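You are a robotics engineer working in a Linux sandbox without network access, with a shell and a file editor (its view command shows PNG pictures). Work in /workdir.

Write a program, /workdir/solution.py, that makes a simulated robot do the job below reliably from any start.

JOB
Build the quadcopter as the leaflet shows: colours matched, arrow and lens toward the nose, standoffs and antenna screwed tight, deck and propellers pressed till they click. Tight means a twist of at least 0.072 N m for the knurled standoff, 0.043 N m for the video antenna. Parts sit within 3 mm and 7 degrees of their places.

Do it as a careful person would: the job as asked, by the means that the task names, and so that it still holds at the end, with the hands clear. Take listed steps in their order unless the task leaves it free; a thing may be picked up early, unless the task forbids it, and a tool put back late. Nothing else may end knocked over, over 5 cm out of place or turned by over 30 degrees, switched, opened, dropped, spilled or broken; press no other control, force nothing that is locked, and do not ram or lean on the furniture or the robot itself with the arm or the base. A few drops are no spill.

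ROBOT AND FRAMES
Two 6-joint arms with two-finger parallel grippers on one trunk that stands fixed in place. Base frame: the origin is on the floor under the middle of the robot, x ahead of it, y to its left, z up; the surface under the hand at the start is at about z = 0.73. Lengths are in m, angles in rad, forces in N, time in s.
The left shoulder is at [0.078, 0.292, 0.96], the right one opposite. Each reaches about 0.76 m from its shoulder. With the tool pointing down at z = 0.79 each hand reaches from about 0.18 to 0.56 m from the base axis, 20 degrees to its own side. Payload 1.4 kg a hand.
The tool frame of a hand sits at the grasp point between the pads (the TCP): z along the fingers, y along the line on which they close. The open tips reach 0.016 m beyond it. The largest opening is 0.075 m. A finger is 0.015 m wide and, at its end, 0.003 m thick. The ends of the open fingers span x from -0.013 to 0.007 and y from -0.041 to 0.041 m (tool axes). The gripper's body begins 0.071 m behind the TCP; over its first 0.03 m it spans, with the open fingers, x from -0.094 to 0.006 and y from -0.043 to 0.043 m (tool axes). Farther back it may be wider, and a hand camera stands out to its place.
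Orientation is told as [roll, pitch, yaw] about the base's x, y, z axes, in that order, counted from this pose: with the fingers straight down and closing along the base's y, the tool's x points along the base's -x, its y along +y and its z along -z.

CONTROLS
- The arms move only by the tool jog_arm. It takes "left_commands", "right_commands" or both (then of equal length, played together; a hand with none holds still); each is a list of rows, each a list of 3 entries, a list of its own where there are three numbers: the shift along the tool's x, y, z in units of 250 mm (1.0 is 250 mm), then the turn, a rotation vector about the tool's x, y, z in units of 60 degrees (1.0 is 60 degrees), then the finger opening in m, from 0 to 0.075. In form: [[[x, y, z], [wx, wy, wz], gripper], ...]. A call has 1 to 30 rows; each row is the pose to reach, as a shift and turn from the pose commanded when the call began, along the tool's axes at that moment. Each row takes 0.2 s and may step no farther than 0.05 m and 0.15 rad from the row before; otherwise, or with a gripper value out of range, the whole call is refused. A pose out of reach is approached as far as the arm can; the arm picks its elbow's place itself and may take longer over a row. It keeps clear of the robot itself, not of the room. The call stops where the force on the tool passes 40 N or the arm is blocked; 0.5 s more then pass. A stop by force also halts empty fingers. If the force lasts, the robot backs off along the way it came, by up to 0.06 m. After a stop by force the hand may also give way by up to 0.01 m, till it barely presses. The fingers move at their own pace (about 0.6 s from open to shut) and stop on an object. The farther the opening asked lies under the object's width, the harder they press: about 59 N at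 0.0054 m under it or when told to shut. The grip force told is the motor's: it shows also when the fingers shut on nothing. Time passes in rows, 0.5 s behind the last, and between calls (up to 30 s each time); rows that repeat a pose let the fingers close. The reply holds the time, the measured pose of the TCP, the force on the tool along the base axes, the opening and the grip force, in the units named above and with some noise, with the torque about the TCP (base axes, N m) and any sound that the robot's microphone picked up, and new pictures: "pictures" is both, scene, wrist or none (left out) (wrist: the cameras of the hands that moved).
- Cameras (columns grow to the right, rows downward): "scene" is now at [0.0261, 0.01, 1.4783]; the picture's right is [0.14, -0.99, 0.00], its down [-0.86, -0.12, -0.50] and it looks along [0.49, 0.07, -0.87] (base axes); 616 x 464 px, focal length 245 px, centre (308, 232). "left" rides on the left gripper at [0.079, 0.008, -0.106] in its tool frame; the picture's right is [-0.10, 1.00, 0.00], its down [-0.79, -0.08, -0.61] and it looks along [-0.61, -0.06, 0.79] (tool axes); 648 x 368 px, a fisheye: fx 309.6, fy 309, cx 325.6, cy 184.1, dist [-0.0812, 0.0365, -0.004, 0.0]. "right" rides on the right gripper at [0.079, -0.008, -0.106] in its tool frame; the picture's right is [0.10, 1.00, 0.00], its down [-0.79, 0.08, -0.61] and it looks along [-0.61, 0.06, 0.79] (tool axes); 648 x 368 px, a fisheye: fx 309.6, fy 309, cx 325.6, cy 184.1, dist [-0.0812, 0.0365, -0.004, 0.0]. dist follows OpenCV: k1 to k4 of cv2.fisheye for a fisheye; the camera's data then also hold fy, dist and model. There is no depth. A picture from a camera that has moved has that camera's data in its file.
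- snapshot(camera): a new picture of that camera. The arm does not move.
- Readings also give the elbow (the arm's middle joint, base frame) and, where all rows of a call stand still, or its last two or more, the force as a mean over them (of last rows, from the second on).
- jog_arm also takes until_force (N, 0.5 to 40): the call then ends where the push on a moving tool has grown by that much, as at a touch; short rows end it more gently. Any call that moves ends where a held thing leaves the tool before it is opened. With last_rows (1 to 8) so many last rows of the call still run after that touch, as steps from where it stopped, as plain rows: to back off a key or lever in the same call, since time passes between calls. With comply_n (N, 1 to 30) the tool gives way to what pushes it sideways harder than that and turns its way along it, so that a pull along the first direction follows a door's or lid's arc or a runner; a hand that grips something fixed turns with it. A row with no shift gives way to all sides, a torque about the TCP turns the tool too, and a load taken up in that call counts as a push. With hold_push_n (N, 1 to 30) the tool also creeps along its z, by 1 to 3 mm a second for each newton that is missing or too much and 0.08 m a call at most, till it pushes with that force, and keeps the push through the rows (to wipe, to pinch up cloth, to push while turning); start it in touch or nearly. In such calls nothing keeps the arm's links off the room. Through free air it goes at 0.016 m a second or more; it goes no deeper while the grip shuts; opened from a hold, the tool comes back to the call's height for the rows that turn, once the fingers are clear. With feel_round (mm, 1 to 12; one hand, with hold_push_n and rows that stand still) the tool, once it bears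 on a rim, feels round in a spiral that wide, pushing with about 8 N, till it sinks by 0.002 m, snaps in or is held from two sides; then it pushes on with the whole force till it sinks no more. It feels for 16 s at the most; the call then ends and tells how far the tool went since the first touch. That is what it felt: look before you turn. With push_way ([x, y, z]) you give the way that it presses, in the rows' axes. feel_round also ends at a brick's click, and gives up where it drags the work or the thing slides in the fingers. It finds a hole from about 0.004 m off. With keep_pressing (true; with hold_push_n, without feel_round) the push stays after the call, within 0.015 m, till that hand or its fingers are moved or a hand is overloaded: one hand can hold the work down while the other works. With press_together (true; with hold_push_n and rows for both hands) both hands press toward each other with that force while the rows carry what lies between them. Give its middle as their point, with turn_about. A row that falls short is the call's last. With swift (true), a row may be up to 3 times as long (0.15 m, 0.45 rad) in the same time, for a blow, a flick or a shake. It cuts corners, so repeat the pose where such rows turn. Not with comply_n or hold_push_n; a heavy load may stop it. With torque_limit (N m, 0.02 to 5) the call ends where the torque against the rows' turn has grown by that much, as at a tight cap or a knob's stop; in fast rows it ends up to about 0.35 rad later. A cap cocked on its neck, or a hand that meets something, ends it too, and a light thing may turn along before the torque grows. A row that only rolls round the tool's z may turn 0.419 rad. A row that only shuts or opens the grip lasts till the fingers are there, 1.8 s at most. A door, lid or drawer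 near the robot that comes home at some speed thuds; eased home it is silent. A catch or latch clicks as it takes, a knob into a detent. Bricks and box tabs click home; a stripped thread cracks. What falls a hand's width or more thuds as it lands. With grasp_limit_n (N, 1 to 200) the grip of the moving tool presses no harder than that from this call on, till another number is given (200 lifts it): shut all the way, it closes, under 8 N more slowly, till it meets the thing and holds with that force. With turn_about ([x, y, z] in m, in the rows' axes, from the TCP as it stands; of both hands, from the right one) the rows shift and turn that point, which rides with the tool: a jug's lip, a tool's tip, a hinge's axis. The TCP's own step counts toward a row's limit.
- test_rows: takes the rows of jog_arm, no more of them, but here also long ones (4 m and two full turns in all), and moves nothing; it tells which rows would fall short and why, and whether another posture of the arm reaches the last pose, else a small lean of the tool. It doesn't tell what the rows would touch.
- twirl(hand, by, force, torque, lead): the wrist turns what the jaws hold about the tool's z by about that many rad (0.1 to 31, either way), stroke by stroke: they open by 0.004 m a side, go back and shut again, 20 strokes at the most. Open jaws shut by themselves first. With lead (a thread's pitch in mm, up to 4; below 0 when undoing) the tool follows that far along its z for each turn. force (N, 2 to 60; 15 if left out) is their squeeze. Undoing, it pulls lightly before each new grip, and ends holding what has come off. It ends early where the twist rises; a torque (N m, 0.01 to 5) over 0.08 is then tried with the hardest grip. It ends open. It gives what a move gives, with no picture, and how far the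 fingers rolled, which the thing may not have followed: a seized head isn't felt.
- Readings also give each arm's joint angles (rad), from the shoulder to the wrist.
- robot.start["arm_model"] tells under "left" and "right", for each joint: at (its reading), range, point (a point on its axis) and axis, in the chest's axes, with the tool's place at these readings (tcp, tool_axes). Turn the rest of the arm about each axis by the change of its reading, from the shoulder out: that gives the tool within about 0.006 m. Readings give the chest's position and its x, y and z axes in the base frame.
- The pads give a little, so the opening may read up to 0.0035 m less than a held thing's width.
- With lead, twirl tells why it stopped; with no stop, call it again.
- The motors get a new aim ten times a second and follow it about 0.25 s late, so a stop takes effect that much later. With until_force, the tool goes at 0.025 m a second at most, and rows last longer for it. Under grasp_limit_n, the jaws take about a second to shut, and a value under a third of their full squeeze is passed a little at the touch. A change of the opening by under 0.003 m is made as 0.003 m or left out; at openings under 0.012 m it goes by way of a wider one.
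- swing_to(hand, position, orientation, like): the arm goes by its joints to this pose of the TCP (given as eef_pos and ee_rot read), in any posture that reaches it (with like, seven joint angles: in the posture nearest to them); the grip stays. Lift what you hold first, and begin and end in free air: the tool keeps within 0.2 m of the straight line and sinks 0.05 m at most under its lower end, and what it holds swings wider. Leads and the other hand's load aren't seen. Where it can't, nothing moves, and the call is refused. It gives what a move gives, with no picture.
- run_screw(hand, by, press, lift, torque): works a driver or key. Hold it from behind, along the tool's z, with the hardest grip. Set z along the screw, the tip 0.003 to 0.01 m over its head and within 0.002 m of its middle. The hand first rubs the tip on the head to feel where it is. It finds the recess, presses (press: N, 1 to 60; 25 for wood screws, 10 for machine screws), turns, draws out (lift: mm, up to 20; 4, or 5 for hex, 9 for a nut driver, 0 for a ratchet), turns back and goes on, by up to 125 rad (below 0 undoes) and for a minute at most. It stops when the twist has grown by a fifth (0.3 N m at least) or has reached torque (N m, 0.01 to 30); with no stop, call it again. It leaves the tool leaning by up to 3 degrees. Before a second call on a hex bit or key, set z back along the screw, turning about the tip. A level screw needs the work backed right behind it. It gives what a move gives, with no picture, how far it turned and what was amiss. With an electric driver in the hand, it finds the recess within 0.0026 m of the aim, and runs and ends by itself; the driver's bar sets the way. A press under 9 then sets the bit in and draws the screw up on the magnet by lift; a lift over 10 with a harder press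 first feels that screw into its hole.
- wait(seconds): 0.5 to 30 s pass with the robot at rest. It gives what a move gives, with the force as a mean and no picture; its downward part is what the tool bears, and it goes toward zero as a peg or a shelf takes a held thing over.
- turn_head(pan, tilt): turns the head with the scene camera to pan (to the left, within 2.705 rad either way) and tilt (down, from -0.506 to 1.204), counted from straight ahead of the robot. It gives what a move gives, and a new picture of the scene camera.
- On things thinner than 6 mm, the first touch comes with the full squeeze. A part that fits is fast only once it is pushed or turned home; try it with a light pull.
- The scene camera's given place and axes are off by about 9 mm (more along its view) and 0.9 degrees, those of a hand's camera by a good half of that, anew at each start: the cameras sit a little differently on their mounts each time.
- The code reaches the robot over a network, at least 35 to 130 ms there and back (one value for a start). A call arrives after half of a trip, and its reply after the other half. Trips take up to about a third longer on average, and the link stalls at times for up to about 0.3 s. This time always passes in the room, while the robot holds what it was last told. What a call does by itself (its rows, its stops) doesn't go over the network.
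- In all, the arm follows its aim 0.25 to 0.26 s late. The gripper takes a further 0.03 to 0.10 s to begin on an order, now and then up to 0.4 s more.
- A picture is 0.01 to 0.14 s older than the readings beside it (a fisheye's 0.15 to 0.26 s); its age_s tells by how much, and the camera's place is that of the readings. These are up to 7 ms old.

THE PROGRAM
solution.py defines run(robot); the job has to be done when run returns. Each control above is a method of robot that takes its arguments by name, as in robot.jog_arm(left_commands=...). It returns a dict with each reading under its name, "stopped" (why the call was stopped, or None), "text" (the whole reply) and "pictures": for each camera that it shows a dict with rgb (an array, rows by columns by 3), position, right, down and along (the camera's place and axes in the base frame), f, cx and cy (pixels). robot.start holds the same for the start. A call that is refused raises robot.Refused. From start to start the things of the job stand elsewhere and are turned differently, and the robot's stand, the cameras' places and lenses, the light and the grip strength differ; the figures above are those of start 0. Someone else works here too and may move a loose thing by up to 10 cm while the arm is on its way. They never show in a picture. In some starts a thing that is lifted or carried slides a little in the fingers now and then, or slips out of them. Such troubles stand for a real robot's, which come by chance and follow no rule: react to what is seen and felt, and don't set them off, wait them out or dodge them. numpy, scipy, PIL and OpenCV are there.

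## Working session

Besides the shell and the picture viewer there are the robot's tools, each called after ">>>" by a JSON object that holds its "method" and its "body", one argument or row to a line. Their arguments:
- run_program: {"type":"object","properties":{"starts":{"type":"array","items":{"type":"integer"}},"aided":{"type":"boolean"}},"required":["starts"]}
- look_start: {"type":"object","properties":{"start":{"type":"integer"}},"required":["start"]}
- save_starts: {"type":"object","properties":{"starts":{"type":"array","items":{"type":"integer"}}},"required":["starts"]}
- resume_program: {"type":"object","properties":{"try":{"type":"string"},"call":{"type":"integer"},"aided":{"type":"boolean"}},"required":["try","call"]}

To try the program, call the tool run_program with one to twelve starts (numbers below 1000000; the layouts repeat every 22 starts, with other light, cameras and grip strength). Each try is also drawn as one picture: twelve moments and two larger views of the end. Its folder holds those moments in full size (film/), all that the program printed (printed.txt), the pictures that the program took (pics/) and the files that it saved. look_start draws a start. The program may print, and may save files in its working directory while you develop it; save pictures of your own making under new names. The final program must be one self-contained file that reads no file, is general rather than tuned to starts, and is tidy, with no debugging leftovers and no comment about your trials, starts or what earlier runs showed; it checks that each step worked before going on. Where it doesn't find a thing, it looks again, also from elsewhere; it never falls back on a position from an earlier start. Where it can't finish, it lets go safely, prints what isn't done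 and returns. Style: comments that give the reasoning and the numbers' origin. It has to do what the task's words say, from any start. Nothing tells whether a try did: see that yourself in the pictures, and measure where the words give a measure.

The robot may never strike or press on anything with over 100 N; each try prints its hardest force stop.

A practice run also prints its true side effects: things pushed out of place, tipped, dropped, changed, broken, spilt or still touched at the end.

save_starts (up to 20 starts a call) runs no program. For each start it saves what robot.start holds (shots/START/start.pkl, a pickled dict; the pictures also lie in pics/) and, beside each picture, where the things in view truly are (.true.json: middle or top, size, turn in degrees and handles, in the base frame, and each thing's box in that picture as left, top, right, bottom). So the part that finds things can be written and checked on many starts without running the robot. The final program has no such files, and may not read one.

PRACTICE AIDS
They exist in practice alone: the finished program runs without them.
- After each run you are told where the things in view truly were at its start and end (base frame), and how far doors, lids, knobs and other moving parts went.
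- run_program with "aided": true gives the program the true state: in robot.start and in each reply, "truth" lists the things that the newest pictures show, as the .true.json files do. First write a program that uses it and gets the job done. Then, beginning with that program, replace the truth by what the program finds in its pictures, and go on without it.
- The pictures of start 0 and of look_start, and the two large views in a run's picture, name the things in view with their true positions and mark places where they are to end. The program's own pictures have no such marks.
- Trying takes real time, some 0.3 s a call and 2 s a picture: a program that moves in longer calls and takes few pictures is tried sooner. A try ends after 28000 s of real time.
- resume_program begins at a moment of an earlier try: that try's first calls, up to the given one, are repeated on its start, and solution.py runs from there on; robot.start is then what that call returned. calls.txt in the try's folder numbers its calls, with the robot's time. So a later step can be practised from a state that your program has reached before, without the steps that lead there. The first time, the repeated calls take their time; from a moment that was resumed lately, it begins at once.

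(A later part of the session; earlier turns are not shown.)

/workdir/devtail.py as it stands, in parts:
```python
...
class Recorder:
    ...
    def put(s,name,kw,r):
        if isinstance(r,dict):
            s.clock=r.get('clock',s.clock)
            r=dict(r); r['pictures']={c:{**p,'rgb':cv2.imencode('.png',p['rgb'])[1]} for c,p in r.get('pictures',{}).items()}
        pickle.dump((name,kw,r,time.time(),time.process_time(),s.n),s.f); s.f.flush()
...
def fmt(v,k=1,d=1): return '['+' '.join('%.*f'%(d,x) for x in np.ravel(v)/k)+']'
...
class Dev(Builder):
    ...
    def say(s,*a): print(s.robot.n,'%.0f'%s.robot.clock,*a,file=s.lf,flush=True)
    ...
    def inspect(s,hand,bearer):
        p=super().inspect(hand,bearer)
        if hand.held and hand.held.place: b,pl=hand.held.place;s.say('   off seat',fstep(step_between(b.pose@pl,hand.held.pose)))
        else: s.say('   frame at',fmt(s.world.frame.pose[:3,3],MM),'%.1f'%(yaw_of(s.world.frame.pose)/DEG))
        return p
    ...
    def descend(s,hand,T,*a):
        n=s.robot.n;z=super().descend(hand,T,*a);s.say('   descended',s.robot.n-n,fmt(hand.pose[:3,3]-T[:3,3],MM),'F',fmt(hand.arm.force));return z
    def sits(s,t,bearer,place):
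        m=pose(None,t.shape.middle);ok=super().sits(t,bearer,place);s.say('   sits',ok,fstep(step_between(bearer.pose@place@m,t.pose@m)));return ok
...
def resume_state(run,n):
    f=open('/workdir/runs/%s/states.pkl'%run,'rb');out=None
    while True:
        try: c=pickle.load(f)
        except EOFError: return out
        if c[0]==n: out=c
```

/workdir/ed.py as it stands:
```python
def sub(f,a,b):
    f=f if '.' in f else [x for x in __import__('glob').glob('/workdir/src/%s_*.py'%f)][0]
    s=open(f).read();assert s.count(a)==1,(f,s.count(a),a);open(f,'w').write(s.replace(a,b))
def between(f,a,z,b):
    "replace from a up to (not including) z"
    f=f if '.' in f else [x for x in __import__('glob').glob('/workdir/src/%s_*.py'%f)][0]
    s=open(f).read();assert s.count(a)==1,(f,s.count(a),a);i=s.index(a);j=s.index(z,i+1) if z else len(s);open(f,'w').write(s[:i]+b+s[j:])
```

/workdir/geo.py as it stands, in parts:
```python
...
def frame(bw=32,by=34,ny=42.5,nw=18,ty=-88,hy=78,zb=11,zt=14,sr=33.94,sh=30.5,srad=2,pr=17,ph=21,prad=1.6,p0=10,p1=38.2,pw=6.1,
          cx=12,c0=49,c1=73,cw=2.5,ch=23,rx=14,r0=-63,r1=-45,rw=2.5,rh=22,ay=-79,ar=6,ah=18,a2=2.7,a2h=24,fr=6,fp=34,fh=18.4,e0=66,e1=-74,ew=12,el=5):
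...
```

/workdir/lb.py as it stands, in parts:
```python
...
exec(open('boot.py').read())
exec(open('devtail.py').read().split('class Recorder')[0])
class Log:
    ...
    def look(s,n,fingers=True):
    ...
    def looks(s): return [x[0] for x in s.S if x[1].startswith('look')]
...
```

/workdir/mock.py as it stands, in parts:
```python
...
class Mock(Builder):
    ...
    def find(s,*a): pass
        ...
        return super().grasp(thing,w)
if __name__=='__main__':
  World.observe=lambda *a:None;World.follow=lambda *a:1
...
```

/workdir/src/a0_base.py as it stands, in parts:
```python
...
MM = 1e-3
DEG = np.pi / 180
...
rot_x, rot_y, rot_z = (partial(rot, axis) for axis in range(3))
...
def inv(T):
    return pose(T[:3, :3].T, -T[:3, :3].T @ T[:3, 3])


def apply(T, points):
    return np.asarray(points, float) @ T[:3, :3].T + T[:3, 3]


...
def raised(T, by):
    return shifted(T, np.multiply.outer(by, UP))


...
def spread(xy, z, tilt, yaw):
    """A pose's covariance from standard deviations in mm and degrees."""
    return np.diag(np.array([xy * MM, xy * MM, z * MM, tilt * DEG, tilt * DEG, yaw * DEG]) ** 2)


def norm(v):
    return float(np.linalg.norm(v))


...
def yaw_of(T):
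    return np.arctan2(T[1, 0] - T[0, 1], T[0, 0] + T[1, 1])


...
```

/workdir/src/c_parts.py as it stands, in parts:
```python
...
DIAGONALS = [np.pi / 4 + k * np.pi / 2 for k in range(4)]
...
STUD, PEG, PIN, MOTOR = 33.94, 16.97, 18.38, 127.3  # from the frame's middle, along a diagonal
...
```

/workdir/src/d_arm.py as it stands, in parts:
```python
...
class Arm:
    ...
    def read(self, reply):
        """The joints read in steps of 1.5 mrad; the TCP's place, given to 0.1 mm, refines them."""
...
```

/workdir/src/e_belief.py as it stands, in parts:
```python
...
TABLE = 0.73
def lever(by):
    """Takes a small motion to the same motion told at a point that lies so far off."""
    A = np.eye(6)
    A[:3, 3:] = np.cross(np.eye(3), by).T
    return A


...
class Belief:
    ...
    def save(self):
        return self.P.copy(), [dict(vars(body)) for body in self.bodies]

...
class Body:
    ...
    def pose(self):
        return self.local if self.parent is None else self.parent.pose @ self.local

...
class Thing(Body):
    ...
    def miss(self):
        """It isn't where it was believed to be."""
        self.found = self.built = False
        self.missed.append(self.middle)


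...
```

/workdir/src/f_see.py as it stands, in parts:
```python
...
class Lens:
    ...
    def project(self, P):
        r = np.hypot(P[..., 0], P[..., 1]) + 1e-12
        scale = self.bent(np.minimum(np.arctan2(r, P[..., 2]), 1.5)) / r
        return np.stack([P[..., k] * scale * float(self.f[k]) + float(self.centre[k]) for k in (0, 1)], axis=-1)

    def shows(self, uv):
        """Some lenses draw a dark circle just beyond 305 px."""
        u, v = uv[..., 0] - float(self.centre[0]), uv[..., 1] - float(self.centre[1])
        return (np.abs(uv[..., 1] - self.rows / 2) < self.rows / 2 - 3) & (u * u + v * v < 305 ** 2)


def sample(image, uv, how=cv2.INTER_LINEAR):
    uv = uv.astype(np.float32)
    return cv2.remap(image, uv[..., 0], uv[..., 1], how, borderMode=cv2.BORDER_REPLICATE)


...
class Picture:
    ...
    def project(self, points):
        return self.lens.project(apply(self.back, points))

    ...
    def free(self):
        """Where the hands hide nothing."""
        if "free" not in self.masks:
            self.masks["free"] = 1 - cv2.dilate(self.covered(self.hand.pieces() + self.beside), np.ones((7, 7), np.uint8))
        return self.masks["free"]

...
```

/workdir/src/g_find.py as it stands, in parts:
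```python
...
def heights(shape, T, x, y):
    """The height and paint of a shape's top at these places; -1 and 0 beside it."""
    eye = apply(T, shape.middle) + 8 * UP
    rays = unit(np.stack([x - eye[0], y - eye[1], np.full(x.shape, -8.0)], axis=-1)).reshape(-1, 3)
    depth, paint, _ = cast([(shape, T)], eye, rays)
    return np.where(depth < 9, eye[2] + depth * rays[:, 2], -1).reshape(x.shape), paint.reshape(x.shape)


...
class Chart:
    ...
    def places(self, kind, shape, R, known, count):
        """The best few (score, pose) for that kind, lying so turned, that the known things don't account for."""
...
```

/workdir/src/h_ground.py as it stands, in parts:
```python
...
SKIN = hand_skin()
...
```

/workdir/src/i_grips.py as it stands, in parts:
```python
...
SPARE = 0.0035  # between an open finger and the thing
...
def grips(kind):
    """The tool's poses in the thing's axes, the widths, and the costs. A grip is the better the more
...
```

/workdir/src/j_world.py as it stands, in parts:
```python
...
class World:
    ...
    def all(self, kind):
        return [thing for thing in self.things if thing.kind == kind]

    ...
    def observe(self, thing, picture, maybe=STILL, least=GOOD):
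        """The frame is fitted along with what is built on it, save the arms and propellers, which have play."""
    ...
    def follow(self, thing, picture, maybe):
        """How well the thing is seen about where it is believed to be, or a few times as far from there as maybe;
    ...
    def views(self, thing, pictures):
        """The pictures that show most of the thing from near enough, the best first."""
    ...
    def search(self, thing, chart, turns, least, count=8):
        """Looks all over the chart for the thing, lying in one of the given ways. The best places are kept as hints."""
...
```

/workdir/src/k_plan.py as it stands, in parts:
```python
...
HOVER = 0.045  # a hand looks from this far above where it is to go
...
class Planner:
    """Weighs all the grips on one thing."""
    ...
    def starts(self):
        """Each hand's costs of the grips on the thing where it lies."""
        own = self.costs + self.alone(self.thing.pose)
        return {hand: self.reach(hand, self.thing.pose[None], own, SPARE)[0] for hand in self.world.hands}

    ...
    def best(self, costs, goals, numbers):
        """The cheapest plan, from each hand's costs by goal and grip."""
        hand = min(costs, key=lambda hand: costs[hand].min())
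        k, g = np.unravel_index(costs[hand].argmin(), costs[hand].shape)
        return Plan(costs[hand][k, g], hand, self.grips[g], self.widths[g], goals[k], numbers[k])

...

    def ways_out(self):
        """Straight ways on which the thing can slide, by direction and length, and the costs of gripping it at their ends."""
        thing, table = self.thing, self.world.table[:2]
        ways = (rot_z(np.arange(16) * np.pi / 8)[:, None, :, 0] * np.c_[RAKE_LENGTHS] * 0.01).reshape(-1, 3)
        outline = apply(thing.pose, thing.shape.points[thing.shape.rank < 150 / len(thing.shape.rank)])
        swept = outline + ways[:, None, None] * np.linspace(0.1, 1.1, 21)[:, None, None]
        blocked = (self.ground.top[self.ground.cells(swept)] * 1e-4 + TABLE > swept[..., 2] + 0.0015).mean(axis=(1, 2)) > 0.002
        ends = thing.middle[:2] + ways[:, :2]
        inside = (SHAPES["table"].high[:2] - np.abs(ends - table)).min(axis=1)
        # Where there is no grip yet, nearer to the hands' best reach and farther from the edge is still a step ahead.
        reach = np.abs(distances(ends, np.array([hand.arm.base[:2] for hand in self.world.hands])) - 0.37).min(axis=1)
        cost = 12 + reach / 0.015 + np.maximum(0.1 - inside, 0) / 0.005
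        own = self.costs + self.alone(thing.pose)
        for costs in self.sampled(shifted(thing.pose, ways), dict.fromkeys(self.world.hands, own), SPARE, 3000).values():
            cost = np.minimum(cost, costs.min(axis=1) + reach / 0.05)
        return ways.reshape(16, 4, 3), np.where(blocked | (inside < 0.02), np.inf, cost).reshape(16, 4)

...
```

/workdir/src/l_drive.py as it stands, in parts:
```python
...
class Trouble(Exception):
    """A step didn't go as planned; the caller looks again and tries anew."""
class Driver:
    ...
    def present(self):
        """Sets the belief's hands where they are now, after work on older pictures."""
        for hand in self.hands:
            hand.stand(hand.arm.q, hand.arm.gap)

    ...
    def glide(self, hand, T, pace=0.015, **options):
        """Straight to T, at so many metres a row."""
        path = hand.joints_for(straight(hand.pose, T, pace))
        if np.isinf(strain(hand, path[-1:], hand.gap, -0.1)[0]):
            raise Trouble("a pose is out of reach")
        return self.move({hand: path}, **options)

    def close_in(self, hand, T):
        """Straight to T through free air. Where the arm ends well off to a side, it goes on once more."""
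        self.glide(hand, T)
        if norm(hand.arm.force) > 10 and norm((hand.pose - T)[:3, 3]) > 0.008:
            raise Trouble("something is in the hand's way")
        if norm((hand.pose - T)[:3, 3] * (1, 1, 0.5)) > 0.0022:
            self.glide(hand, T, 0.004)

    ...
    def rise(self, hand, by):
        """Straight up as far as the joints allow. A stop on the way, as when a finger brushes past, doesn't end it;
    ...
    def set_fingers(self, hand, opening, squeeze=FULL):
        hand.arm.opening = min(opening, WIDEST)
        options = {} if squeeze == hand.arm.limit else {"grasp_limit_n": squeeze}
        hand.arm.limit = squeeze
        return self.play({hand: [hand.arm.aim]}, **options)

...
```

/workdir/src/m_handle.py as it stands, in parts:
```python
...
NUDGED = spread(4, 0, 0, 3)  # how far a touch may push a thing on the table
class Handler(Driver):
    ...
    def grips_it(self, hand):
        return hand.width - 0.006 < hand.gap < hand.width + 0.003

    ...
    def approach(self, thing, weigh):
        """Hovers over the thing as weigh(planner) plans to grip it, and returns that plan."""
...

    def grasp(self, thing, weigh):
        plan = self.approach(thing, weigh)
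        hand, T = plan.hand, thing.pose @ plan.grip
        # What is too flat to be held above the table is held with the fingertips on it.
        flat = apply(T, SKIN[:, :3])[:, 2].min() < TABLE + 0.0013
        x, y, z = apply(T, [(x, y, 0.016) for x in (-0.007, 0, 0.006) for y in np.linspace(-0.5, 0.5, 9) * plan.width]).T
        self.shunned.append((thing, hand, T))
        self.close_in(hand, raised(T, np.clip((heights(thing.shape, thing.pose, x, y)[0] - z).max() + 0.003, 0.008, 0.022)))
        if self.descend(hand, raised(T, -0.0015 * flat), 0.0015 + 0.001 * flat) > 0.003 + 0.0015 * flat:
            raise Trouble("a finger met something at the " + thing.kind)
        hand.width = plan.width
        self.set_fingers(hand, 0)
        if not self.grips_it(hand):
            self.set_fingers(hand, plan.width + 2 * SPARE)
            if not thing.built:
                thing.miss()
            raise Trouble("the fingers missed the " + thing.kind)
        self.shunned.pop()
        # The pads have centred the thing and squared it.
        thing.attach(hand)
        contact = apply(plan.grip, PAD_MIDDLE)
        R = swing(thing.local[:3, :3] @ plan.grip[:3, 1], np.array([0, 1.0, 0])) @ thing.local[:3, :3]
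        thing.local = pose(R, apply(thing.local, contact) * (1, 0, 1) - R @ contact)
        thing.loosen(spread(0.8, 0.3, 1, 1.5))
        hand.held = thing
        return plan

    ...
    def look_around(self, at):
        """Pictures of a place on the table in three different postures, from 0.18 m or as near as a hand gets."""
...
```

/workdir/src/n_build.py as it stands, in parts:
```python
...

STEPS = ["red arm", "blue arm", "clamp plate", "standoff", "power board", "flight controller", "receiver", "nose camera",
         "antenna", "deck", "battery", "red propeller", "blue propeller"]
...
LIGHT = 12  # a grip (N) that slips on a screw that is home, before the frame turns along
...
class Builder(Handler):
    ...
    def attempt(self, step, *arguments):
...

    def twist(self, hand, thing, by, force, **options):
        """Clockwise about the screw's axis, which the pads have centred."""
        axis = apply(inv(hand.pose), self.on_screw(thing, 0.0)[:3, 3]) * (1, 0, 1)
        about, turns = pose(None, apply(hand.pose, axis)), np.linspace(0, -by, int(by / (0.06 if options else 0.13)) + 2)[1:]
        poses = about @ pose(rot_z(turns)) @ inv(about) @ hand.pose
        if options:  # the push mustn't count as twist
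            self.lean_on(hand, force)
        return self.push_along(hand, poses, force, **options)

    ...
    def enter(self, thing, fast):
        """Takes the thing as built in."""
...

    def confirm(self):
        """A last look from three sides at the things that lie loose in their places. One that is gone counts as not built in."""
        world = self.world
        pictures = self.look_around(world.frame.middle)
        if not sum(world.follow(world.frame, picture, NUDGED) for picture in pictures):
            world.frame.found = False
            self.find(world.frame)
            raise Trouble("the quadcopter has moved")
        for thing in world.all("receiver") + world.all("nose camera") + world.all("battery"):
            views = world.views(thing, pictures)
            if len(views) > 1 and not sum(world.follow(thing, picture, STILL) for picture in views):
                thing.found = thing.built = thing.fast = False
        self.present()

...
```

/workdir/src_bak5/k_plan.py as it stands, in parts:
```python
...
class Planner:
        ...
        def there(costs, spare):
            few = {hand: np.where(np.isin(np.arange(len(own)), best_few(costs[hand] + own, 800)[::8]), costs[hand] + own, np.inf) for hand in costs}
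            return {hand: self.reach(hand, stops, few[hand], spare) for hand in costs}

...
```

View /workdir/runs/022_start125/film.png

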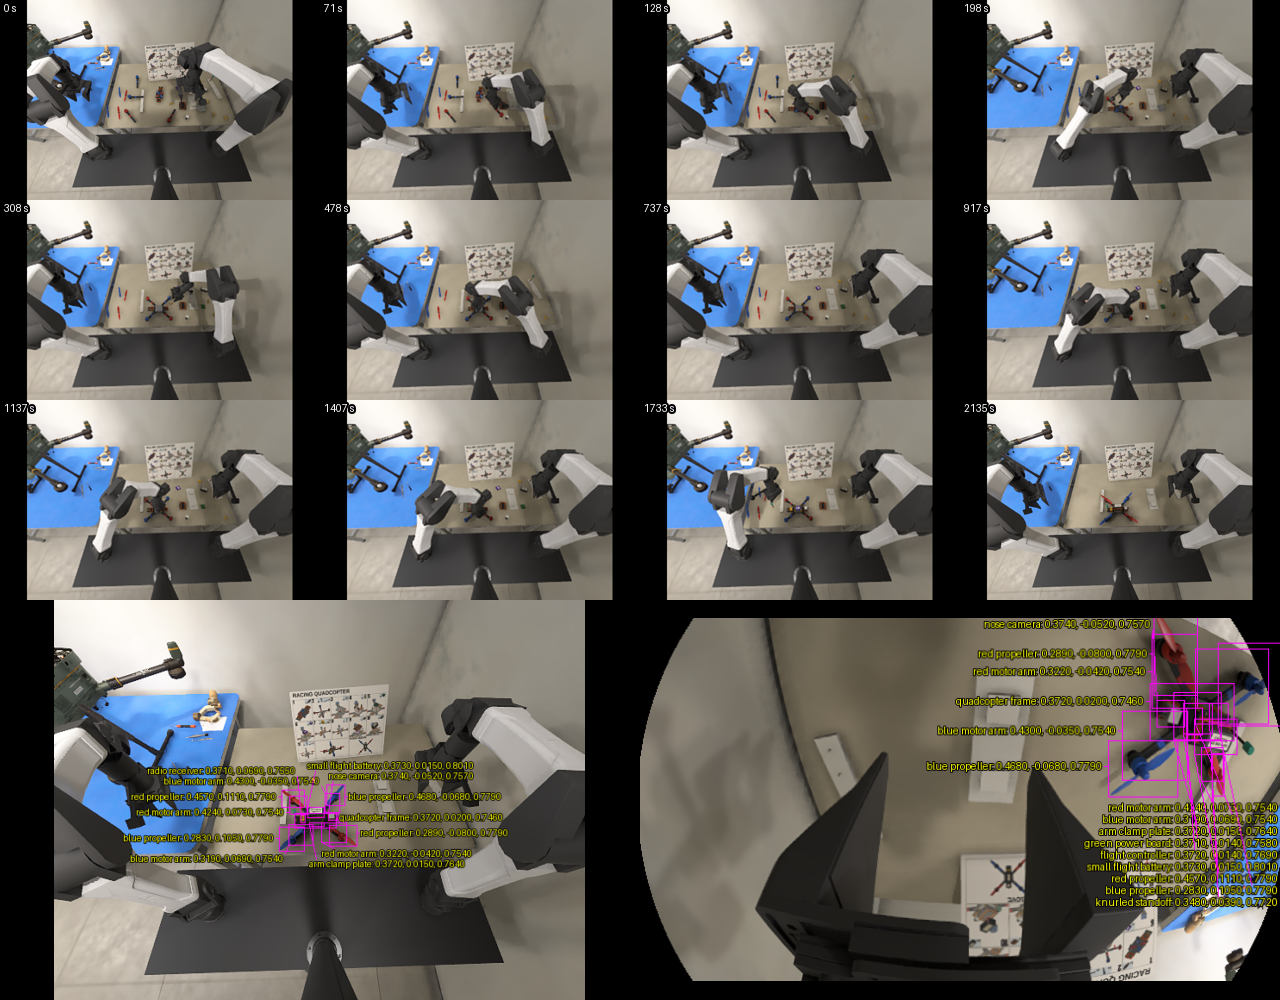

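```bash
cd /workdir && cat > armplay.py <<'E'
exec(open('lb.py').read())
def devs(W,p):
    out={}
    b=W.belief.save()
    if W.observe(W.frame,p,spread(2,0,0,2)).quality<.45: return out
    for t in W.all('red arm')+W.all('blue arm'):
        if not t.built: continue
        k=int(round((yaw_of(inv(W.frame.pose)@t.pose)%(2*np.pi)-np.pi/4)/(np.pi/2)))%4
        uv=p.project(apply(t.pose,np.array([[MOTOR,0,39],[78,0,20]])*MM)[None])
        if not p.lens.shows(uv).all() or not sample(p.free(),uv,cv2.INTER_NEAREST).all(): continue
        seat=W.frame.pose@pose(rot_z(DIAGONALS[k]))
        piv=apply(seat,(0.03,0,0));A=lever(seat[:3,3]-piv)
        t.put(W.frame,seat,A@spread(.2,.1,.1,3)@A.T)
        f=W.observe(t,p)
        if f.quality>.5:
            L=inv(pose(rot_z(DIAGONALS[k])))@inv(W.frame.pose)@t.pose
            out[k]=(apply(L,(MOTOR*MM,0,0))[1]/MM,apply(L,(0.0766,0,0))[1]/MM,yaw_of(L)/DEG)
    return out
if __name__=='__main__':
  for r in sys.argv[2:]:
    L=Log(r);looks=L.looks();steps=[(x[0],x[1]) for x in L.S if x[1].startswith('step')]
    if sys.argv[1]=='end': looks=looks[-3:]
    acc={}
    for n in looks:
        st=[s for s in steps if s[0]<=n][-1]
        if sys.argv[1]!='end' and 'arm' in st[1] and st==steps[1]: continue
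        W,h,p=L.look(n)
        if norm(h.pose[:2,3]-W.frame.pose[:2,3])>.25: continue
        for k,v in devs(W,p).items(): acc.setdefault(st,{}).setdefault(k,[]).append(v)
    for st,d in acc.items():
        print(r,st[0],st[1][5:].ljust(18),' | '.join('%5.1f mm %4.1f deg (%d)'%(*np.median(d[k],axis=0)[1:],len(d[k])) if k in d else ' '*21 for k in range(4)),flush=True)
E
(./py armplay.py all 022_125 > /tmp/a1.txt 2>&1 &) ; ./py armplay.py end 022_127 022_134 022_125 022_135 022_129 021_136 021_116 021_117 021_119 021_122 020_118 020_123 020_126; sleep 20; cat /tmp/a1.txt
```

```text
022_127 979 confirm             -0.1 mm -0.1 deg (2) |   0.2 mm  0.3 deg (3) |   1.6 mm  1.9 deg (2) |  -0.7 mm -0.8 deg (2)
022_134 1048 confirm             -0.0 mm -0.1 deg (2) |   0.2 mm  0.2 deg (1) |  -0.9 mm -1.1 deg (2) |  -0.2 mm -0.3 deg (1)
022_125 1143 confirm              2.4 mm  2.9 deg (1) |   2.6 mm  3.2 deg (3) |   2.2 mm  2.7 deg (1) |  -1.6 mm -2.0 deg (2)
022_135 1215 confirm             -0.1 mm -0.2 deg (1) |  -0.7 mm -0.9 deg (3) |   1.3 mm  1.6 deg (1) |   0.4 mm  0.4 deg (2)
022_129 1127 confirm              2.4 mm  2.9 deg (2) |   1.5 mm  1.8 deg (2) |   0.5 mm  0.6 deg (3) |   1.5 mm  1.8 deg (3)
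021_136 1149 confirm             -0.9 mm -1.1 deg (2) |  -0.4 mm -0.4 deg (2) |   1.3 mm  1.5 deg (2) |  -0.2 mm -0.3 deg (2)
021_116 1214 confirm             -0.6 mm -0.7 deg (1) |   1.0 mm  1.2 deg (1) |                       |  -0.7 mm -0.8 deg (1)
021_117 1066 confirm              0.8 mm  1.0 deg (3) |   0.2 mm  0.3 deg (2) |  -1.0 mm -1.2 deg (2) |  -0.3 mm -0.4 deg (2)
021_119 1084 confirm             -0.2 mm -0.2 deg (1) |   0.7 mm  0.8 deg (1) |   0.0 mm -0.1 deg (2) |  -0.5 mm -0.6 deg (1)
021_122 1161 confirm              2.3 mm  2.8 deg (2) |   1.9 mm  2.4 deg (2) |   1.4 mm  1.7 deg (2) |   1.4 mm  1.8 deg (2)
020_118 1087 confirm              0.4 mm  0.4 deg (2) |   0.5 mm  0.6 deg (1) |  -0.4 mm -0.5 deg (2) |   0.1 mm  0.1 deg (1)
020_123 1038 confirm             -0.1 mm -0.1 deg (2) |   1.7 mm  2.1 deg (2) |  -0.1 mm -0.1 deg (1) |  -1.2 mm -1.4 deg (2)
020_126 1052 confirm             -1.1 mm -1.3 deg (2) |  -0.6 mm -0.7 deg (1) |   0.7 mm  0.9 deg (2) |   0.9 mm  1.0 deg (3)
022_125 118 blue arm             0.3 mm  0.3 deg (2) |                       |   0.1 mm  0.2 deg (2) |                      
022_125 136 blue arm             0.3 mm  0.4 deg (2) |   0.3 mm  0.4 deg (1) |   0.0 mm  0.0 deg (5) |                      
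022_125 171 clamp plate                              |                       |                       |  -0.2 mm -0.1 deg (2)
022_125 189 standoff             0.2 mm  0.3 deg (9) |   0.4 mm  0.5 deg (9) |   0.2 mm  0.2 deg (7) |                      
022_125 266 standoff             0.2 mm  0.4 deg (8) |                       |   0.6 mm  0.6 deg (9) |   0.0 mm  0.0 deg (2)
022_125 369 standoff             2.2 mm  2.7 deg (2) |   2.6 mm  3.3 deg (2) |   2.2 mm  2.7 deg (2) |   1.1 mm  1.2 deg (2)
022_125 419 standoff             2.3 mm  2.8 deg (3) |   3.1 mm  3.7 deg (11) |   2.7 mm  3.2 deg (4) |  -2.6 mm -3.1 deg (13)
022_125 533 standoff                                 |   2.9 mm  3.5 deg (9) |   0.6 mm  0.7 deg (4) |  -2.3 mm -2.7 deg (7)
022_125 647 standoff             2.6 mm  3.1 deg (3) |   3.0 mm  3.6 deg (7) |   1.6 mm  1.9 deg (4) |  -2.4 mm -2.8 deg (6)
022_125 743 power board                              |   2.8 mm  3.4 deg (7) |   2.1 mm  2.5 deg (1) |  -2.3 mm -2.6 deg (6)
022_125 825 flight controller    2.2 mm  2.8 deg (2) |                       |   2.1 mm  2.6 deg (3) |  -2.0 mm -2.4 deg (2)
022_125 851 receiver                                 |                       |   2.1 mm  2.5 deg (3) |  -2.2 mm -2.7 deg (3)
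022_125 886 nose camera          2.3 mm  2.9 deg (3) |   2.9 mm  3.4 deg (3) |                       |                      
022_125 907 antenna              2.6 mm  3.2 deg (1) |   2.8 mm  3.4 deg (3) |   1.9 mm  2.3 deg (7) |  -2.1 mm -2.6 deg (9)
022_125 1005 deck                 2.3 mm  2.9 deg (1) |   2.7 mm  3.3 deg (1) |   2.4 mm  2.8 deg (1) |                      
022_125 1046 red propeller        2.3 mm  2.9 deg (1) |                       |                       |  -1.3 mm -1.6 deg (1)
022_125 1065 red propeller                            |                       |   2.2 mm  2.6 deg (2) |                      
022_125 1090 blue propeller                           |                       |   2.2 mm  2.6 deg (1) |                      
022_125 1114 blue propeller       2.2 mm  2.7 deg (2) |   2.8 mm  3.4 deg (1) |                       |  -1.6 mm -2.0 deg (2)
022_125 1143 confirm              2.4 mm  2.9 deg (1) |   2.6 mm  3.2 deg (3) |   2.2 mm  2.7 deg (1) |  -1.6 mm -2.0 deg (2)
```

```bash
cd /workdir && cat lq; for r in 022_start125 022_start129 021_start122; do echo $r; grep -E "frame at|STEP|TROUBLE" runs/$r/log.txt | awk '/STEP standoff/{on=1} /STEP power/{on=0} on' | sed -E 's/ +/ /g; s/frame at //; s/ 7[23][0-9]\.[0-9]\]/]/; s/^([0-9]+) [0-9]+/\1/' | tr '\n' '|' | cut -c1-1800; echo; done; ./py armplay.py all 022_129 021_122 | grep -E "clamp|standoff|power"
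```

```text
#!/bin/bash
# lq run from to : log without fits
awk -v a=$2 -v b=$3 '$1>=a && $1<=b' runs/${1/_/_start}/log.txt | grep -vE "fit fingers|^[^0-9]| look (left|right)" | cut -d' ' -f1,3- | sed -E 's/  */ /g; s/ lead [0-9.]*//' | cut -c1-${4:-140}
022_start125
189 STEP standoff cpu 42|266 TROUBLE the standoff doesn't go on|266 STEP standoff cpu 48|293 [379.7 8.0] 179.8|295 [379.8 7.8] 179.7|303 [379.5 8.5] 179.5|317 [379.1 7.9] 178.1|331 [378.8 7.9] 177.6|345 [378.9 7.6] 177.7|352 STEP standoff cpu 54|369 TROUBLE the standoff isn't where it was|369 STEP standoff cpu 56|419 [379.5 7.5] 178.7|419 TROUBLE the standoff isn't where it was|419 STEP standoff cpu 62|479 [371.1 14.0] -178.0|481 [370.9 14.1] -178.0|490 [370.8 13.9] -178.1|503 [371.0 13.9] -178.0|515 [370.8 13.8] -178.2|527 [370.8 13.6] -178.2|533 STEP standoff cpu 72|587 [372.0 15.4] -178.1|589 [371.9 15.3] -178.2|598 [372.2 15.2] -178.2|612 [372.2 15.2] -178.4|626 [372.7 15.2] -178.4|640 [372.8 15.3] -178.4|647 STEP standoff cpu 81|687 [371.4 15.4] -178.5|689 [371.9 15.2] -178.3|697 [372.3 14.5] -178.3|710 [372.1 13.8] -178.3|723 [372.0 14.0] -178.2|737 [371.9 14.0] -178.4|

022_start129
213 STEP standoff cpu 45|217 TROUBLE the standoff isn't where it was|217 STEP standoff cpu 47|311 [409.4 109.2] 169.5|316 [408.8 109.8] 169.6|324 [408.4 111.2] 169.9|338 [407.6 111.7] 168.9|352 [406.9 111.8] 168.2|366 [406.5 111.5] 168.0|373 STEP standoff cpu 59|438 [406.6 110.8] 168.2|440 [406.8 110.7] 168.2|449 [407.1 110.8] 168.4|461 [407.6 110.8] 168.4|474 [407.4 110.8] 168.5|488 [407.6 110.9] 168.4|495 STEP standoff cpu 69|555 [406.9 110.2] 168.6|557 [407.2 110.5] 168.7|565 [407.7 110.7] 168.8|578 [407.6 111.0] 168.7|591 [407.7 110.8] 168.7|605 [407.8 111.1] 168.8|611 STEP standoff cpu 79|665 [406.6 111.0] 168.5|667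 [406.9 110.8] 168.6|675 [406.9 109.6] 168.5|688 [406.7 109.2] 168.6|702 [406.6 109.2] 168.5|715 [406.6 109.4] 168.5|

021_start122
207 STEP standoff cpu 46|298 [412.3 -108.0] -89.2|301 [412.3 -108.2] -89.1|310 [412.6 -109.5] -89.8|323 [412.5 -110.4] -90.5|336 [412.3 -110.4] -91.2|349 [412.6 -110.9] -91.5|356 STEP standoff cpu 57|413 [413.4 -111.1] -91.0|415 [412.9 -110.6] -91.0|424 [412.5 -110.0] -90.8|437 [412.6 -109.9] -90.8|449 [412.3 -109.8] -90.7|461 [412.3 -109.5] -90.9|467 STEP standoff cpu 66|535 [412.7 -109.4] -91.0|537 [412.6 -109.5] -90.9|545 [412.6 -109.6] -90.9|559 [412.8 -109.5] -90.8|573 [412.4 -109.6] -90.7|586 [412.2 -109.3] -90.9|592 STEP standoff cpu 75|674 [413.5 -110.6] -90.4|676 [413.2 -110.2] -90.4|684 [413.7 -110.8] -90.4|697 [413.8 -111.1] -90.3|710 [413.9 -110.8] -90.4|722 [414.1 -111.0] -90.5|

022_129 189 clamp plate         -0.3 mm -0.3 deg (1) |                       |                       |                      
022_129 217 standoff             0.3 mm  0.3 deg (6) |   1.9 mm  2.3 deg (5) |                       |   0.5 mm  0.6 deg (10)
022_129 373 standoff             2.6 mm  3.2 deg (9) |   2.9 mm  3.5 deg (6) |   0.9 mm  1.1 deg (6) |   1.9 mm  2.3 deg (5)
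022_129 495 standoff                                 |   2.5 mm  3.0 deg (3) |   1.2 mm  1.5 deg (4) |   2.0 mm  2.4 deg (7)
022_129 611 standoff             3.3 mm  4.0 deg (3) |                       |   1.5 mm  1.7 deg (9) |   1.7 mm  2.1 deg (3)
022_129 721 power board                              |   2.2 mm  2.7 deg (3) |                       |   1.8 mm  2.3 deg (3)
021_122 185 clamp plate                              |                       |   0.1 mm  0.0 deg (2) |                      
021_122 207 standoff             0.1 mm  0.1 deg (5) |   0.2 mm  0.3 deg (13) |   0.2 mm  0.2 deg (3) |   0.5 mm  0.5 deg (10)
021_122 356 standoff             2.3 mm  2.8 deg (5) |   2.5 mm  2.9 deg (9) |   1.2 mm  1.4 deg (6) |   1.6 mm  2.0 deg (7)
021_122 467 standoff             2.9 mm  3.5 deg (5) |   2.6 mm  3.1 deg (7) |   1.8 mm  2.1 deg (6) |   1.6 mm  2.0 deg (5)
021_122 592 standoff             2.4 mm  3.0 deg (5) |   2.4 mm  2.8 deg (12) |   1.6 mm  2.0 deg (7) |   1.9 mm  2.4 deg (10)
021_122 728 power board                              |   2.5 mm  3.0 deg (2) |                       |   1.7 mm  2.2 deg (2)
```

```bash
cd /workdir && ./lq 022_125 296 425 150
```

```text
298 pushed 4 F [2.9 3.2 3.2] M [-0.09 0.03 0.04] miss [0.5 0.1 -1.3][-0.0 -0.2 0.1] gap 10.9 turned 0.0
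303 fit frame q0.56 n792 [-1.0 -0.3 -0.1][-0.1 -0.2 0.2]
303 frame at [379.5 8.5 730.1] 179.5
306 pushed 4 F [1.7 2.9 2.4] M [-0.04 0.02 0.05] miss [0.9 -2.0 -1.3][-0.6 -0.3 0.1] gap 10.9 turned 3.6
312 pushed 4 F [1.8 1.8 3.1] M [-0.04 -0.06 0.03] miss [0.7 -1.6 -1.6][-0.5 -0.4 -0.0] gap 10.9 turned 7.3
317 fit frame q0.57 n826 [-0.2 0.9 0.1][-0.1 -0.3 1.4]
317 frame at [379.1 7.9 730.1] 178.1
320 pushed 4 F [1.5 0.8 3.5] M [-0.05 -0.04 0.08] miss [1.8 -1.8 -1.5][-0.6 -0.2 0.1] gap 10.9 turned 10.9
326 pushed 4 F [2.8 1.3 2.3] M [-0.06 0.02 0.03] miss [1.6 -1.7 -1.6][-0.5 -0.5 -0.0] gap 10.9 turned 14.6
331 fit frame q0.55 n834 [-0.4 0.3 -0.0][-0.1 -0.2 0.5]
331 fit frame q0.55 n834 [-0.4 0.3 -0.0][-0.1 -0.3 0.5]
331 frame at [378.8 7.9 730.1] 177.6
334 pushed 4 F [1.9 1.1 3.9] M [-0.04 0.00 0.03] miss [2.2 -2.6 -1.6][-0.5 -0.4 -0.1] gap 11.2 turned 18.2
340 pushed 4 F [2.3 0.7 2.4] M [-0.05 0.00 0.11] miss [1.8 -2.2 -0.9][-0.6 -0.3 0.0] gap 10.9 turned 21.9
345 fit frame q0.55 n834 [0.2 0.2 0.0][-0.0 -0.0 -0.0]
345 frame at [378.9 7.6 730.1] 177.7
348 leant 10 F [1.1 0.9 11.6] moved [-2.2 0.3 -2.5]
349 STOP stopped in row 9 (right hand): the torque grew by the amount asked; the commanded pose is now the measured one
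349 pushed 10 F [2.9 1.8 -0.9] M [0.01 0.03 -0.02] miss [1.4 1.5 -0.8][-0.2 -0.3 13.2] gap 10.4 turned 25.5
352 STEP standoff cpu 54
352 plan standoff [439 -408 736] right lean 0 cost 20.7 to None [405 -363 736] pad [-3.3 -3.3 14.1] w 12
355 fit standoff q0.63 n81 [-1.2 -0.9 -0.2][0.0 -0.1 1.2]
358 descended 1 [-1.9 0.6 -0.8] F [-0.7 0.2 0.0]
359 gripped, gap 10.6 of 12.0
362 fit standoff q0.69 n74 [0.3 -0.1 0.3][0.1 -0.1 -0.1]
364 descended 1 [2.7 0.5 9.7] F [-0.5 0.8 5.9]
369 fit standoff q0.11 n76 [0.0 0.0 0.0][0.0 0.0 0.0]
369 fit standoff q0.39 n53 [0.0 0.0 0.0][0.0 0.0 0.0]
369 TROUBLE the standoff isn't where it was
369 STEP standoff cpu 56
370 look_at [413 -380 736]
379 missing []
379 plan standoff [441 -374 736] right lean 37 cost 12.1 to None [400 220 730] pad [3.3 -3.3 16.7] w 12
382 fit standoff q0.81 n61 [0.4 -0.7 0.3][0.1 0.0 -0.1]
384 descended 1 [0.1 -0.3 -0.3] F [-2.1 0.6 1.0]
385 gripped, gap 10.6 of 12.0
390 fit standoff q0.36 n60 [0.0 0.0 0.0][0.0 0.0 0.0]
390 fit standoff q0.36 n57 [0.0 0.0 0.0][0.0 0.0 0.0]
390 fit standoff q0.24 n61 [0.0 0.0 0.0][0.0 0.0 0.0]
390 fit standoff q0.25 n78 [0.0 0.0 0.0][0.0 0.0 0.0]
390 fit standoff q0.20 n71 [0.0 0.0 0.0][0.0 0.0 0.0]
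390 fit standoff q0.33 n84 [0.0 0.0 0.0][0.0 0.0 0.0]
390 fit standoff q0.13 n71 [0.0 0.0 0.0][0.0 0.0 0.0]
390 fit standoff q0.30 n78 [0.0 0.0 0.0][0.0 0.0 0.0]
394 descended 2 [1.0 0.8 0.2] F [-1.5 -3.4 2.2]
398 fit standoff q0.74 n79 [-0.6 -0.8 0.4][-0.5 -0.1 -0.4]
398 plan standoff [402 220 748] left lean 0 cost 2.7 to 1 [354 -15 754] pad [1.3 0.7 30.3] w 12
402 fit standoff q0.68 n56 [1.6 2.3 0.3][-0.0 0.1 -0.4]
405 descended 1 [-1.4 1.0 0.4] F [-0.5 0.2 0.3]
406 gripped, gap 10.4 of 12.0
410 fit standoff q0.55 n67 SHIFT [0.8 -0.0 3.4][-0.3 -1.5 0.6]
410 fit frame q0.64 n741 [0.1 0.6 -0.0][0.1 0.1 -1.0]
410 off seat [-0.4 0.8 24.9][-1.6 0.7 -1.7]
412 at [-1.0 1.9 2.3] F [-1.2 2.5 2.3]
413 at [-0.6 2.1 2.4] F [-0.3 -1.1 3.9]
413 lowered True
419 fit frame q0.63 n609 [0.6 0.1 -0.2][-0.0 0.1 -0.0]
419 frame at [379.5 7.5 730.1] 178.7
419 fit standoff q0.40 n51 [0.0 0.0 0.0][0.0 0.0 0.0]
419 fit standoff q0.40 n51 [0.0 0.0 0.0][0.0 0.0 0.0]
419 TROUBLE the standoff isn't where it was
419 STEP standoff cpu 62
419 look_at [354 -14 774]
```

```bash
cd /workdir && cat > e1.py <<'E'
import glob,re
for d in sorted(glob.glob('runs/02[012]_start*')):
    L=open(d+'/log.txt').read().split('\n');cur=[];out=[];on=False;hand='?'
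    for l in L:
        if 'STEP' in l:
            if len(cur)>3: out.append(hand[0]+'('+' '.join('%.1f'%((c[2]-cur[0][2]+180)%360-180) for c in cur[2:])+' d%.1f)'%((cur[-1][0]-cur[0][0])**2+(cur[-1][1]-cur[0][1])**2)**.5)
            cur=[];on='standoff' in l or 'antenna' in l
        m=re.search(r'look (left|right)',l)
        if m: hand=m[1]
        m=re.search(r'frame at \[(\S+) (\S+) \S+\] (\S+)',l)
        if m and on: cur.append([float(x) for x in m.groups()])
    print(d[5:],' '.join(out))
E
python3 e1.py
```

```text
020_start111 r(-0.2 -0.3 -0.4 -0.5 d1.3) r(-0.5 -0.5 -0.5 -0.5 d1.6) l(0.6 0.7 0.6 0.6 d2.1) r(0.0 0.0 0.1 -0.1 d1.7)
020_start114 l(0.4 0.7 0.8 0.7 d2.6) l(0.5 0.5 0.4 0.8 d2.2) l(0.0 -0.2 -0.1 -0.1 d1.9) l(0.0 0.0 0.1 0.0 d2.1)
020_start118 r(-0.2 -0.1 -0.2 -0.1 d0.9) r(-0.1 0.0 0.0 -0.2 d1.6) l(0.5 0.3 0.3 0.3 d1.3) r(0.0 0.0 -0.2 -0.2 d1.2) r(0.1 0.0 -0.1 -0.2 d2.1)
020_start123 l(-0.3 -0.3 -0.1 0.1 d1.2) l(0.2 0.2 0.1 0.2 d1.4) l(0.2 0.2 0.0 -0.1 d0.9) l(-0.2 -0.2 -0.2 -0.2 d1.3) l(0.1 0.1 0.0 0.0 d0.4)
020_start126 l(-0.3 0.0 0.1 0.1 d0.9) l(-0.1 -0.2 -0.3 -0.4 d1.4) l(0.0 -0.2 -0.1 -0.1 d0.4) l(0.2 0.3 0.2 0.2 d0.9) r(0.3 0.5 0.5 0.6 d1.3)
021_start116 l(0.4 0.4 0.3 0.1 d1.3) r(0.0 0.1 0.0 0.2 d1.6) r(-0.2 -0.5 -0.4 -0.4 d0.4) r(-0.5 -0.4 -0.5 -0.4 d0.7) r(0.2 0.2 0.1 0.1 d1.3)
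021_start117 l(-0.3 -0.3 -0.5 -0.4 d0.6) l(0.1 0.2 0.2 0.0 d1.5) l(0.5 0.5 0.6 0.5 d1.7) l(0.1 -0.1 -0.1 -0.1 d1.4) l(-0.3 -0.4 -0.3 -0.4 d1.1)
021_start119 l(0.5 0.4 0.6 0.9 d1.2) l(0.2 0.3 0.0 0.0 d2.7) l(-0.1 -0.1 -0.2 -0.2 d1.0) l(0.0 0.1 0.1 0.1 d1.3) r(-0.2 -0.1 0.2 0.2 d3.2)
021_start122 r(-0.6 -1.3 -2.0 -2.3 d2.9) r(0.2 0.2 0.3 0.1 d1.9) r(0.1 0.2 0.3 0.1 d0.5) r(0.0 0.1 0.0 -0.1 d0.7) r(0.2 0.4 0.5 0.3 d0.8)
021_start136 l(0.5 0.9 1.1 1.1 d0.3) l(0.3 0.3 0.4 0.4 d1.4) l(-0.1 -0.2 -0.1 -0.2 d1.1) l(0.0 0.1 -0.1 -0.1 d2.2) l(0.1 0.3 0.2 0.2 d0.4)
022_start125 r(-0.3 -1.7 -2.2 -2.1 d0.9) l(-0.1 0.0 -0.2 -0.2 d0.5) l(-0.1 -0.3 -0.3 -0.3 d0.8) l(0.2 0.2 0.3 0.1 d1.5) l(0.3 0.5 0.3 0.5 d1.9)
022_start127 l(0.0 0.1 0.1 -0.1 d2.8) l(0.1 0.1 0.2 0.2 d2.0) l(-0.1 -0.1 -0.2 -0.2 d0.7) l(0.0 -0.1 0.0 0.0 d0.6) l(0.0 0.0 -0.1 -0.1 d0.8)
022_start129 l(0.4 -0.6 -1.3 -1.5 d3.7) l(0.2 0.2 0.3 0.2 d1.0) l(0.2 0.1 0.1 0.2 d1.3) l(0.0 0.1 0.0 0.0 d1.6) l(-0.1 -0.2 -0.1 -0.1 d2.5)
022_start134 l(0.3 0.8 1.3 1.4 d1.2) l(0.1 -0.1 -0.1 -0.1 d1.3) l(0.2 0.3 0.3 0.1 d0.4) r(-0.1 -0.3 -0.3 -0.3 d1.5) r(0.0 -0.1 0.2 0.2 d1.6)
022_start135 r(-0.2 -0.3 -0.4 -0.3 d1.5) r(-0.2 -0.2 -0.3 -0.3 d1.6) l(0.1 0.2 0.1 0.0 d1.2) r(0.2 0.1 0.2 0.0 d1.9) l(-0.2 -0.2 -0.3 -0.4 d2.3)
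```

```bash
cd /workdir && cat > e2.py <<'E'
from ed import *
between('m',"    def grasp(self, thing, weigh):","        # The pads have centred the thing",'''    def straddle(self, thing, weigh):
        """Brings the open fingers down on either side of the thing. The grip counts as failed till the caller knows better."""
        plan = self.approach(thing, weigh)
        hand, T = plan.hand, thing.pose @ plan.grip
        # What is too flat to be held above the table is held with the fingertips on it.
        flat = apply(T, SKIN[:, :3])[:, 2].min() < TABLE + 0.0013
        x, y, z = apply(T, [(x, y, 0.016) for x in (-0.007, 0, 0.006) for y in np.linspace(-0.5, 0.5, 9) * plan.width]).T
        self.shunned.append((thing, hand, T))
        self.close_in(hand, raised(T, np.clip((heights(thing.shape, thing.pose, x, y)[0] - z).max() + 0.003, 0.008, 0.022)))
        if self.descend(hand, raised(T, -0.0015 * flat), 0.0015 + 0.001 * flat) > 0.003 + 0.0015 * flat:
            raise Trouble("a finger met something at the " + thing.kind)
        hand.width = plan.width
        return plan

    def grasp(self, thing, weigh):
        plan = self.straddle(thing, weigh)
        hand = plan.hand
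        self.set_fingers(hand, 0)
        if not self.grips_it(hand):
            self.set_fingers(hand, plan.width + 2 * SPARE)
            if not thing.built:
                thing.miss()
            raise Trouble("the fingers missed the " + thing.kind)
        self.shunned.pop()
''')
sub('k','''    def ways_out(self):''','''    def crosswise(self):
        """A plan to grip a motor arm by its motor, with the fingers closing across the arm."""
        unfit = np.where((self.widths > 0.02) & (np.abs(self.grips[:, 1, 1]) > 0.9), 0, np.inf)
        return self.best({hand: (costs + unfit)[None] for hand, costs in self.starts.items()}, [self.thing.pose], [0])

    def ways_out(self):''')
sub('n','''    def twist(self, hand''','''    def swing_of(self, thing, pictures):
        """How far an arm's motor is seen to the side of its place. The arm swings by up to 4 degrees, about a point next to its stud."""
        seat = thing.place[0].pose @ thing.place[1]
        A = lever(seat[:3, :3] @ (-0.03, 0, 0))
        thing.put(thing.place[0], seat, A @ spread(0.2, 0.1, 0.1, 3) @ A.T)
        for picture in self.world.views(thing, pictures):
            self.world.observe(thing, picture)
        self.present()
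        return abs(apply(inv(thing.place[0].pose @ thing.place[1]) @ thing.pose, (MOTOR * MM, 0, 0))[1])

    def square_arms(self):
        """Turning a standoff works the frame round a little, and the arms lag behind. Fingers that close at a motor's right place take it there."""
        pictures = self.look_over()
        for thing in self.world.all("red arm") + self.world.all("blue arm"):
            if self.swing_of(thing, pictures) > 0.0025:
                plan = self.straddle(thing, Planner.crosswise)
                self.glide(plan.hand, thing.place[0].pose @ thing.place[1] @ plan.grip, 0.003)
                self.set_fingers(plan.hand, 0, LIGHT)
                self.set_fingers(plan.hand, plan.width + 2 * SPARE)
                self.rise(plan.hand, HOVER)
                self.shunned.pop()
                self.enter(thing, True)

    def twist(self, hand''')
between('n',"    def confirm(self):","        for thing in world.all(\"receiver\")",'''    def look_over(self):
        """Pictures of the quadcopter from three sides."""
        world = self.world
        pictures = self.look_around(world.frame.middle)
        if not sum(world.follow(world.frame, picture, NUDGED) for picture in pictures):
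            world.frame.found = False
            self.find(world.frame)
            raise Trouble("the quadcopter has moved")
        return pictures

    def confirm(self):
        """A last look at the things that lie loose in their places. One that is gone counts as not built in."""
        world, pictures = self.world, self.look_over()
''')
sub('devtail.py',"    def sits(s,t","""    def swing_of(s,t,p):
        d=super().swing_of(t,p);s.say('   swing',t.kind,'%.1f'%(apply(inv(t.place[0].pose@t.place[1])@t.pose,(MOTOR*MM,0,0))[1]/MM),len(s.world.views(t,p)));return d
    def sits(s,t""")
E
./py e2.py; grep -E "^ *(329|330|331|742|743|744)\b" runs/022_start125/calls.txt | cut -c1-150; grep -E "^(32[6-9]|33[0-4]|74[0-4]) " runs/022_start125/log.txt | cut -c1-100; ls *.py; grep -l resume_state *.py
```

```text
329 552.2 s jog_arm
330 553.3 s wait
331 553.5 s snapshot
742 1442.5 s jog_arm
743 1444.0 s jog_arm
744 1449.8 s jog_arm
326 544    pushed 4 F [2.8 1.3 2.3] M [-0.06 0.02 0.03] miss [1.6 -1.7 -1.6][-0.5 -0.5 -0.0] gap 10.
329 552   look right gap 21.0 F [0.6 0.6 -0.5]
331 553     fit fingers q0.70 n195  [0.0 0.0 0.0][-0.0 -0.0 -0.0]
331 553     fit frame q0.55 n834  [-0.4 0.3 -0.0][-0.1 -0.2 0.5]
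331 553     fit frame q0.55 n834  [-0.4 0.3 -0.0][-0.1 -0.3 0.5]
331 553    frame at [378.8 7.9 730.1] 177.6
334 563    pushed 4 F [1.9 1.1 3.9] M [-0.04 0.00 0.03] miss [2.2 -2.6 -1.6][-0.5 -0.4 -0.1] gap 11.
740 1440   STOP stopped in row 5 (left hand): the torque grew by the amount asked; the commanded pos
740 1440    pushed 10 F [0.4 -0.6 -0.3] M [-0.05 -0.01 -0.06] miss [0.6 0.4 -0.6][0.2 0.2 21.2] gap 
743 1444 STEP power board cpu 88
743 1444  plan power board [390 -356 734] right lean 15 cost 3.9 to 1 [371 14 754] pad [0.0 0.0 10.0
armplay.py
body.py
boot.py
crop.py
dev.py
devtail.py
e1.py
e2.py
ed.py
ex.py
ex1.py
ex2.py
ex3.py
ex4.py
ex5.py
ex_screw.py
exr.py
fing.py
fitp.py
geo.py
grid.py
hops.py
kerr.py
kin0.py
kt.py
kt2.py
kt3.py
kt4.py
lag.py
lb.py
learn.py
learn2.py
lib0.py
lst.py
meas.py
mo.py
mock.py
mont.py
rd.py
rec.py
reg.py
sites.py
solution.py
t.py
t2.py
t3.py
t4.py
t5.py
t6.py
t7.py
t8.py
t9.py
tm.py
devtail.py
solution.py
```

```bash
cd /workdir && cat > exq.py <<'E'
def run(robot):
    B=Dev(robot,resume_state('022_start125',329));W=B.world
    t=B.task=[t for t in W.all('standoff') if t.built][0];h=W.hands[1]
    arms=W.all('red arm')+W.all('blue arm')
    def report(label):
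        p=B.look_over();print(label,'%.1f'%(yaw_of(W.frame.pose)/DEG),fmt(W.frame.pose[:2,3],MM),end=' ')
        for a in arms:
            B.swing_of(a,p);print('%.1f'%(apply(inv(a.place[0].pose@a.place[1])@a.pose,(MOTOR*MM,0,0))[1]/MM),end=' ')
        print()
    B.rise(h,HOVER)
    report('before')
    B.attempt(B.square_arms);report('squared')
    B.attempt(B.screw,t);report('tight')
    for a in arms[:1]+arms[2:3]:
        plan=B.straddle(a,Planner.crosswise)
        B.glide(plan.hand,a.place[0].pose@a.place[1]@pose(None,(0,0.005,0))@plan.grip,0.003,free=False)
        B.set_fingers(plan.hand,0,LIGHT);print('F',fmt(plan.hand.arm.force));B.set_fingers(plan.hand,plan.width+2*SPARE);B.rise(plan.hand,HOVER)
        report('pushed %d'%arms.index(a))
E
./mk exq.py
```

```text
(no output)
```

>>> {"method": "resume_program", "body": {
  "try": "022_start125",
  "call": 329
}}

```text
start 125: the program crashed; ended at 714 s after 64 calls; force stops 0; side effects: none; picture: runs/023_start125/film.png
truly, at the start (base frame, m): quadcopter frame middle [0.522, -0.003, 0.745], turned 81.0 degrees; red motor arm middle [0.319, -0.091, 0.748], turned 149.0 degrees; blue motor arm middle [0.495, 0.204, 0.754], turned 90.0 degrees; red motor arm middle [0.323, 0.231, 0.748], turned 42.0 degrees; blue motor arm middle [0.667, 0.206, 0.748], turned 3.0 degrees; arm clamp plate middle [0.377, -0.338, 0.752], turned 103.0 degrees; green power board middle [0.39, -0.355, 0.734], turned -90.0 degrees; flight controller middle [0.587, -0.173, 0.736], turned 116.0 degrees; nose camera middle [0.298, -0.205, 0.741], turned 58.0 degrees; radio receiver middle [0.657, -0.386, 0.739], turned -136.0 degrees; small flight battery middle [0.555, -0.401, 0.743], turned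 -27.0 degrees; red propeller middle [0.36, 0.331, 0.739], turned 16.0 degrees; blue propeller middle [0.377, 0.424, 0.739], turned 18.0 degrees; red propeller middle [0.525, 0.299, 0.739], turned -1.0 degrees; blue propeller middle [0.564, 0.36, 0.739], turned 15.0 degrees; knurled standoff middle [0.292, -0.505, 0.736], turned -82.0 degrees
truly, at the end (base frame, m): quadcopter frame middle [0.38, 0.013, 0.745], turned 178.0 degrees; red motor arm middle [0.324, -0.044, 0.754], turned -137.0 degrees; blue motor arm middle [0.433, -0.047, 0.754], turned -46.0 degrees; red motor arm middle [0.436, 0.061, 0.754], turned 44.0 degrees; blue motor arm middle [0.327, 0.064, 0.754], turned 134.0 degrees; arm clamp plate middle [0.38, 0.008, 0.764], turned 177.0 degrees; green power board middle [0.39, -0.355, 0.734], turned -90.0 degrees; flight controller middle [0.587, -0.173, 0.736], turned 116.0 degrees; nose camera middle [0.298, -0.205, 0.741], turned 58.0 degrees; radio receiver middle [0.657, -0.386, 0.739], turned -136.0 degrees; small flight battery middle [0.555, -0.401, 0.743], turned -27.0 degrees; red propeller middle [0.36, 0.331, 0.739], turned 16.0 degrees; blue propeller middle [0.377, 0.424, 0.739], turned 18.0 degrees; red propeller middle [0.525, 0.299, 0.739], turned -1.0 degrees; blue propeller middle [0.564, 0.36, 0.739], turned 15.0 degrees; knurled standoff middle [0.292, -0.505, 0.736], turned -82.0 degrees
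before 177.9 [379.4 8.0] 5.1 3.8 3.3 5.3 
squared 178.0 [379.2 8.3] 2.2 0.6 1.7 2.2 
Traceback (most recent call last):
  File "solution.py", line 2990, in run
    B.attempt(B.screw,t);report('tight')
    ~~~~~~~~~^^^^^^^^^^^
  File "solution.py", line 2956, in attempt
    s.keep('step '+label);s.say('STEP',label,'cpu %.0f'%time.process_time())
           ~~~~~~~^~~~~~
TypeError: can only concatenate str (not "Thing") to str
```

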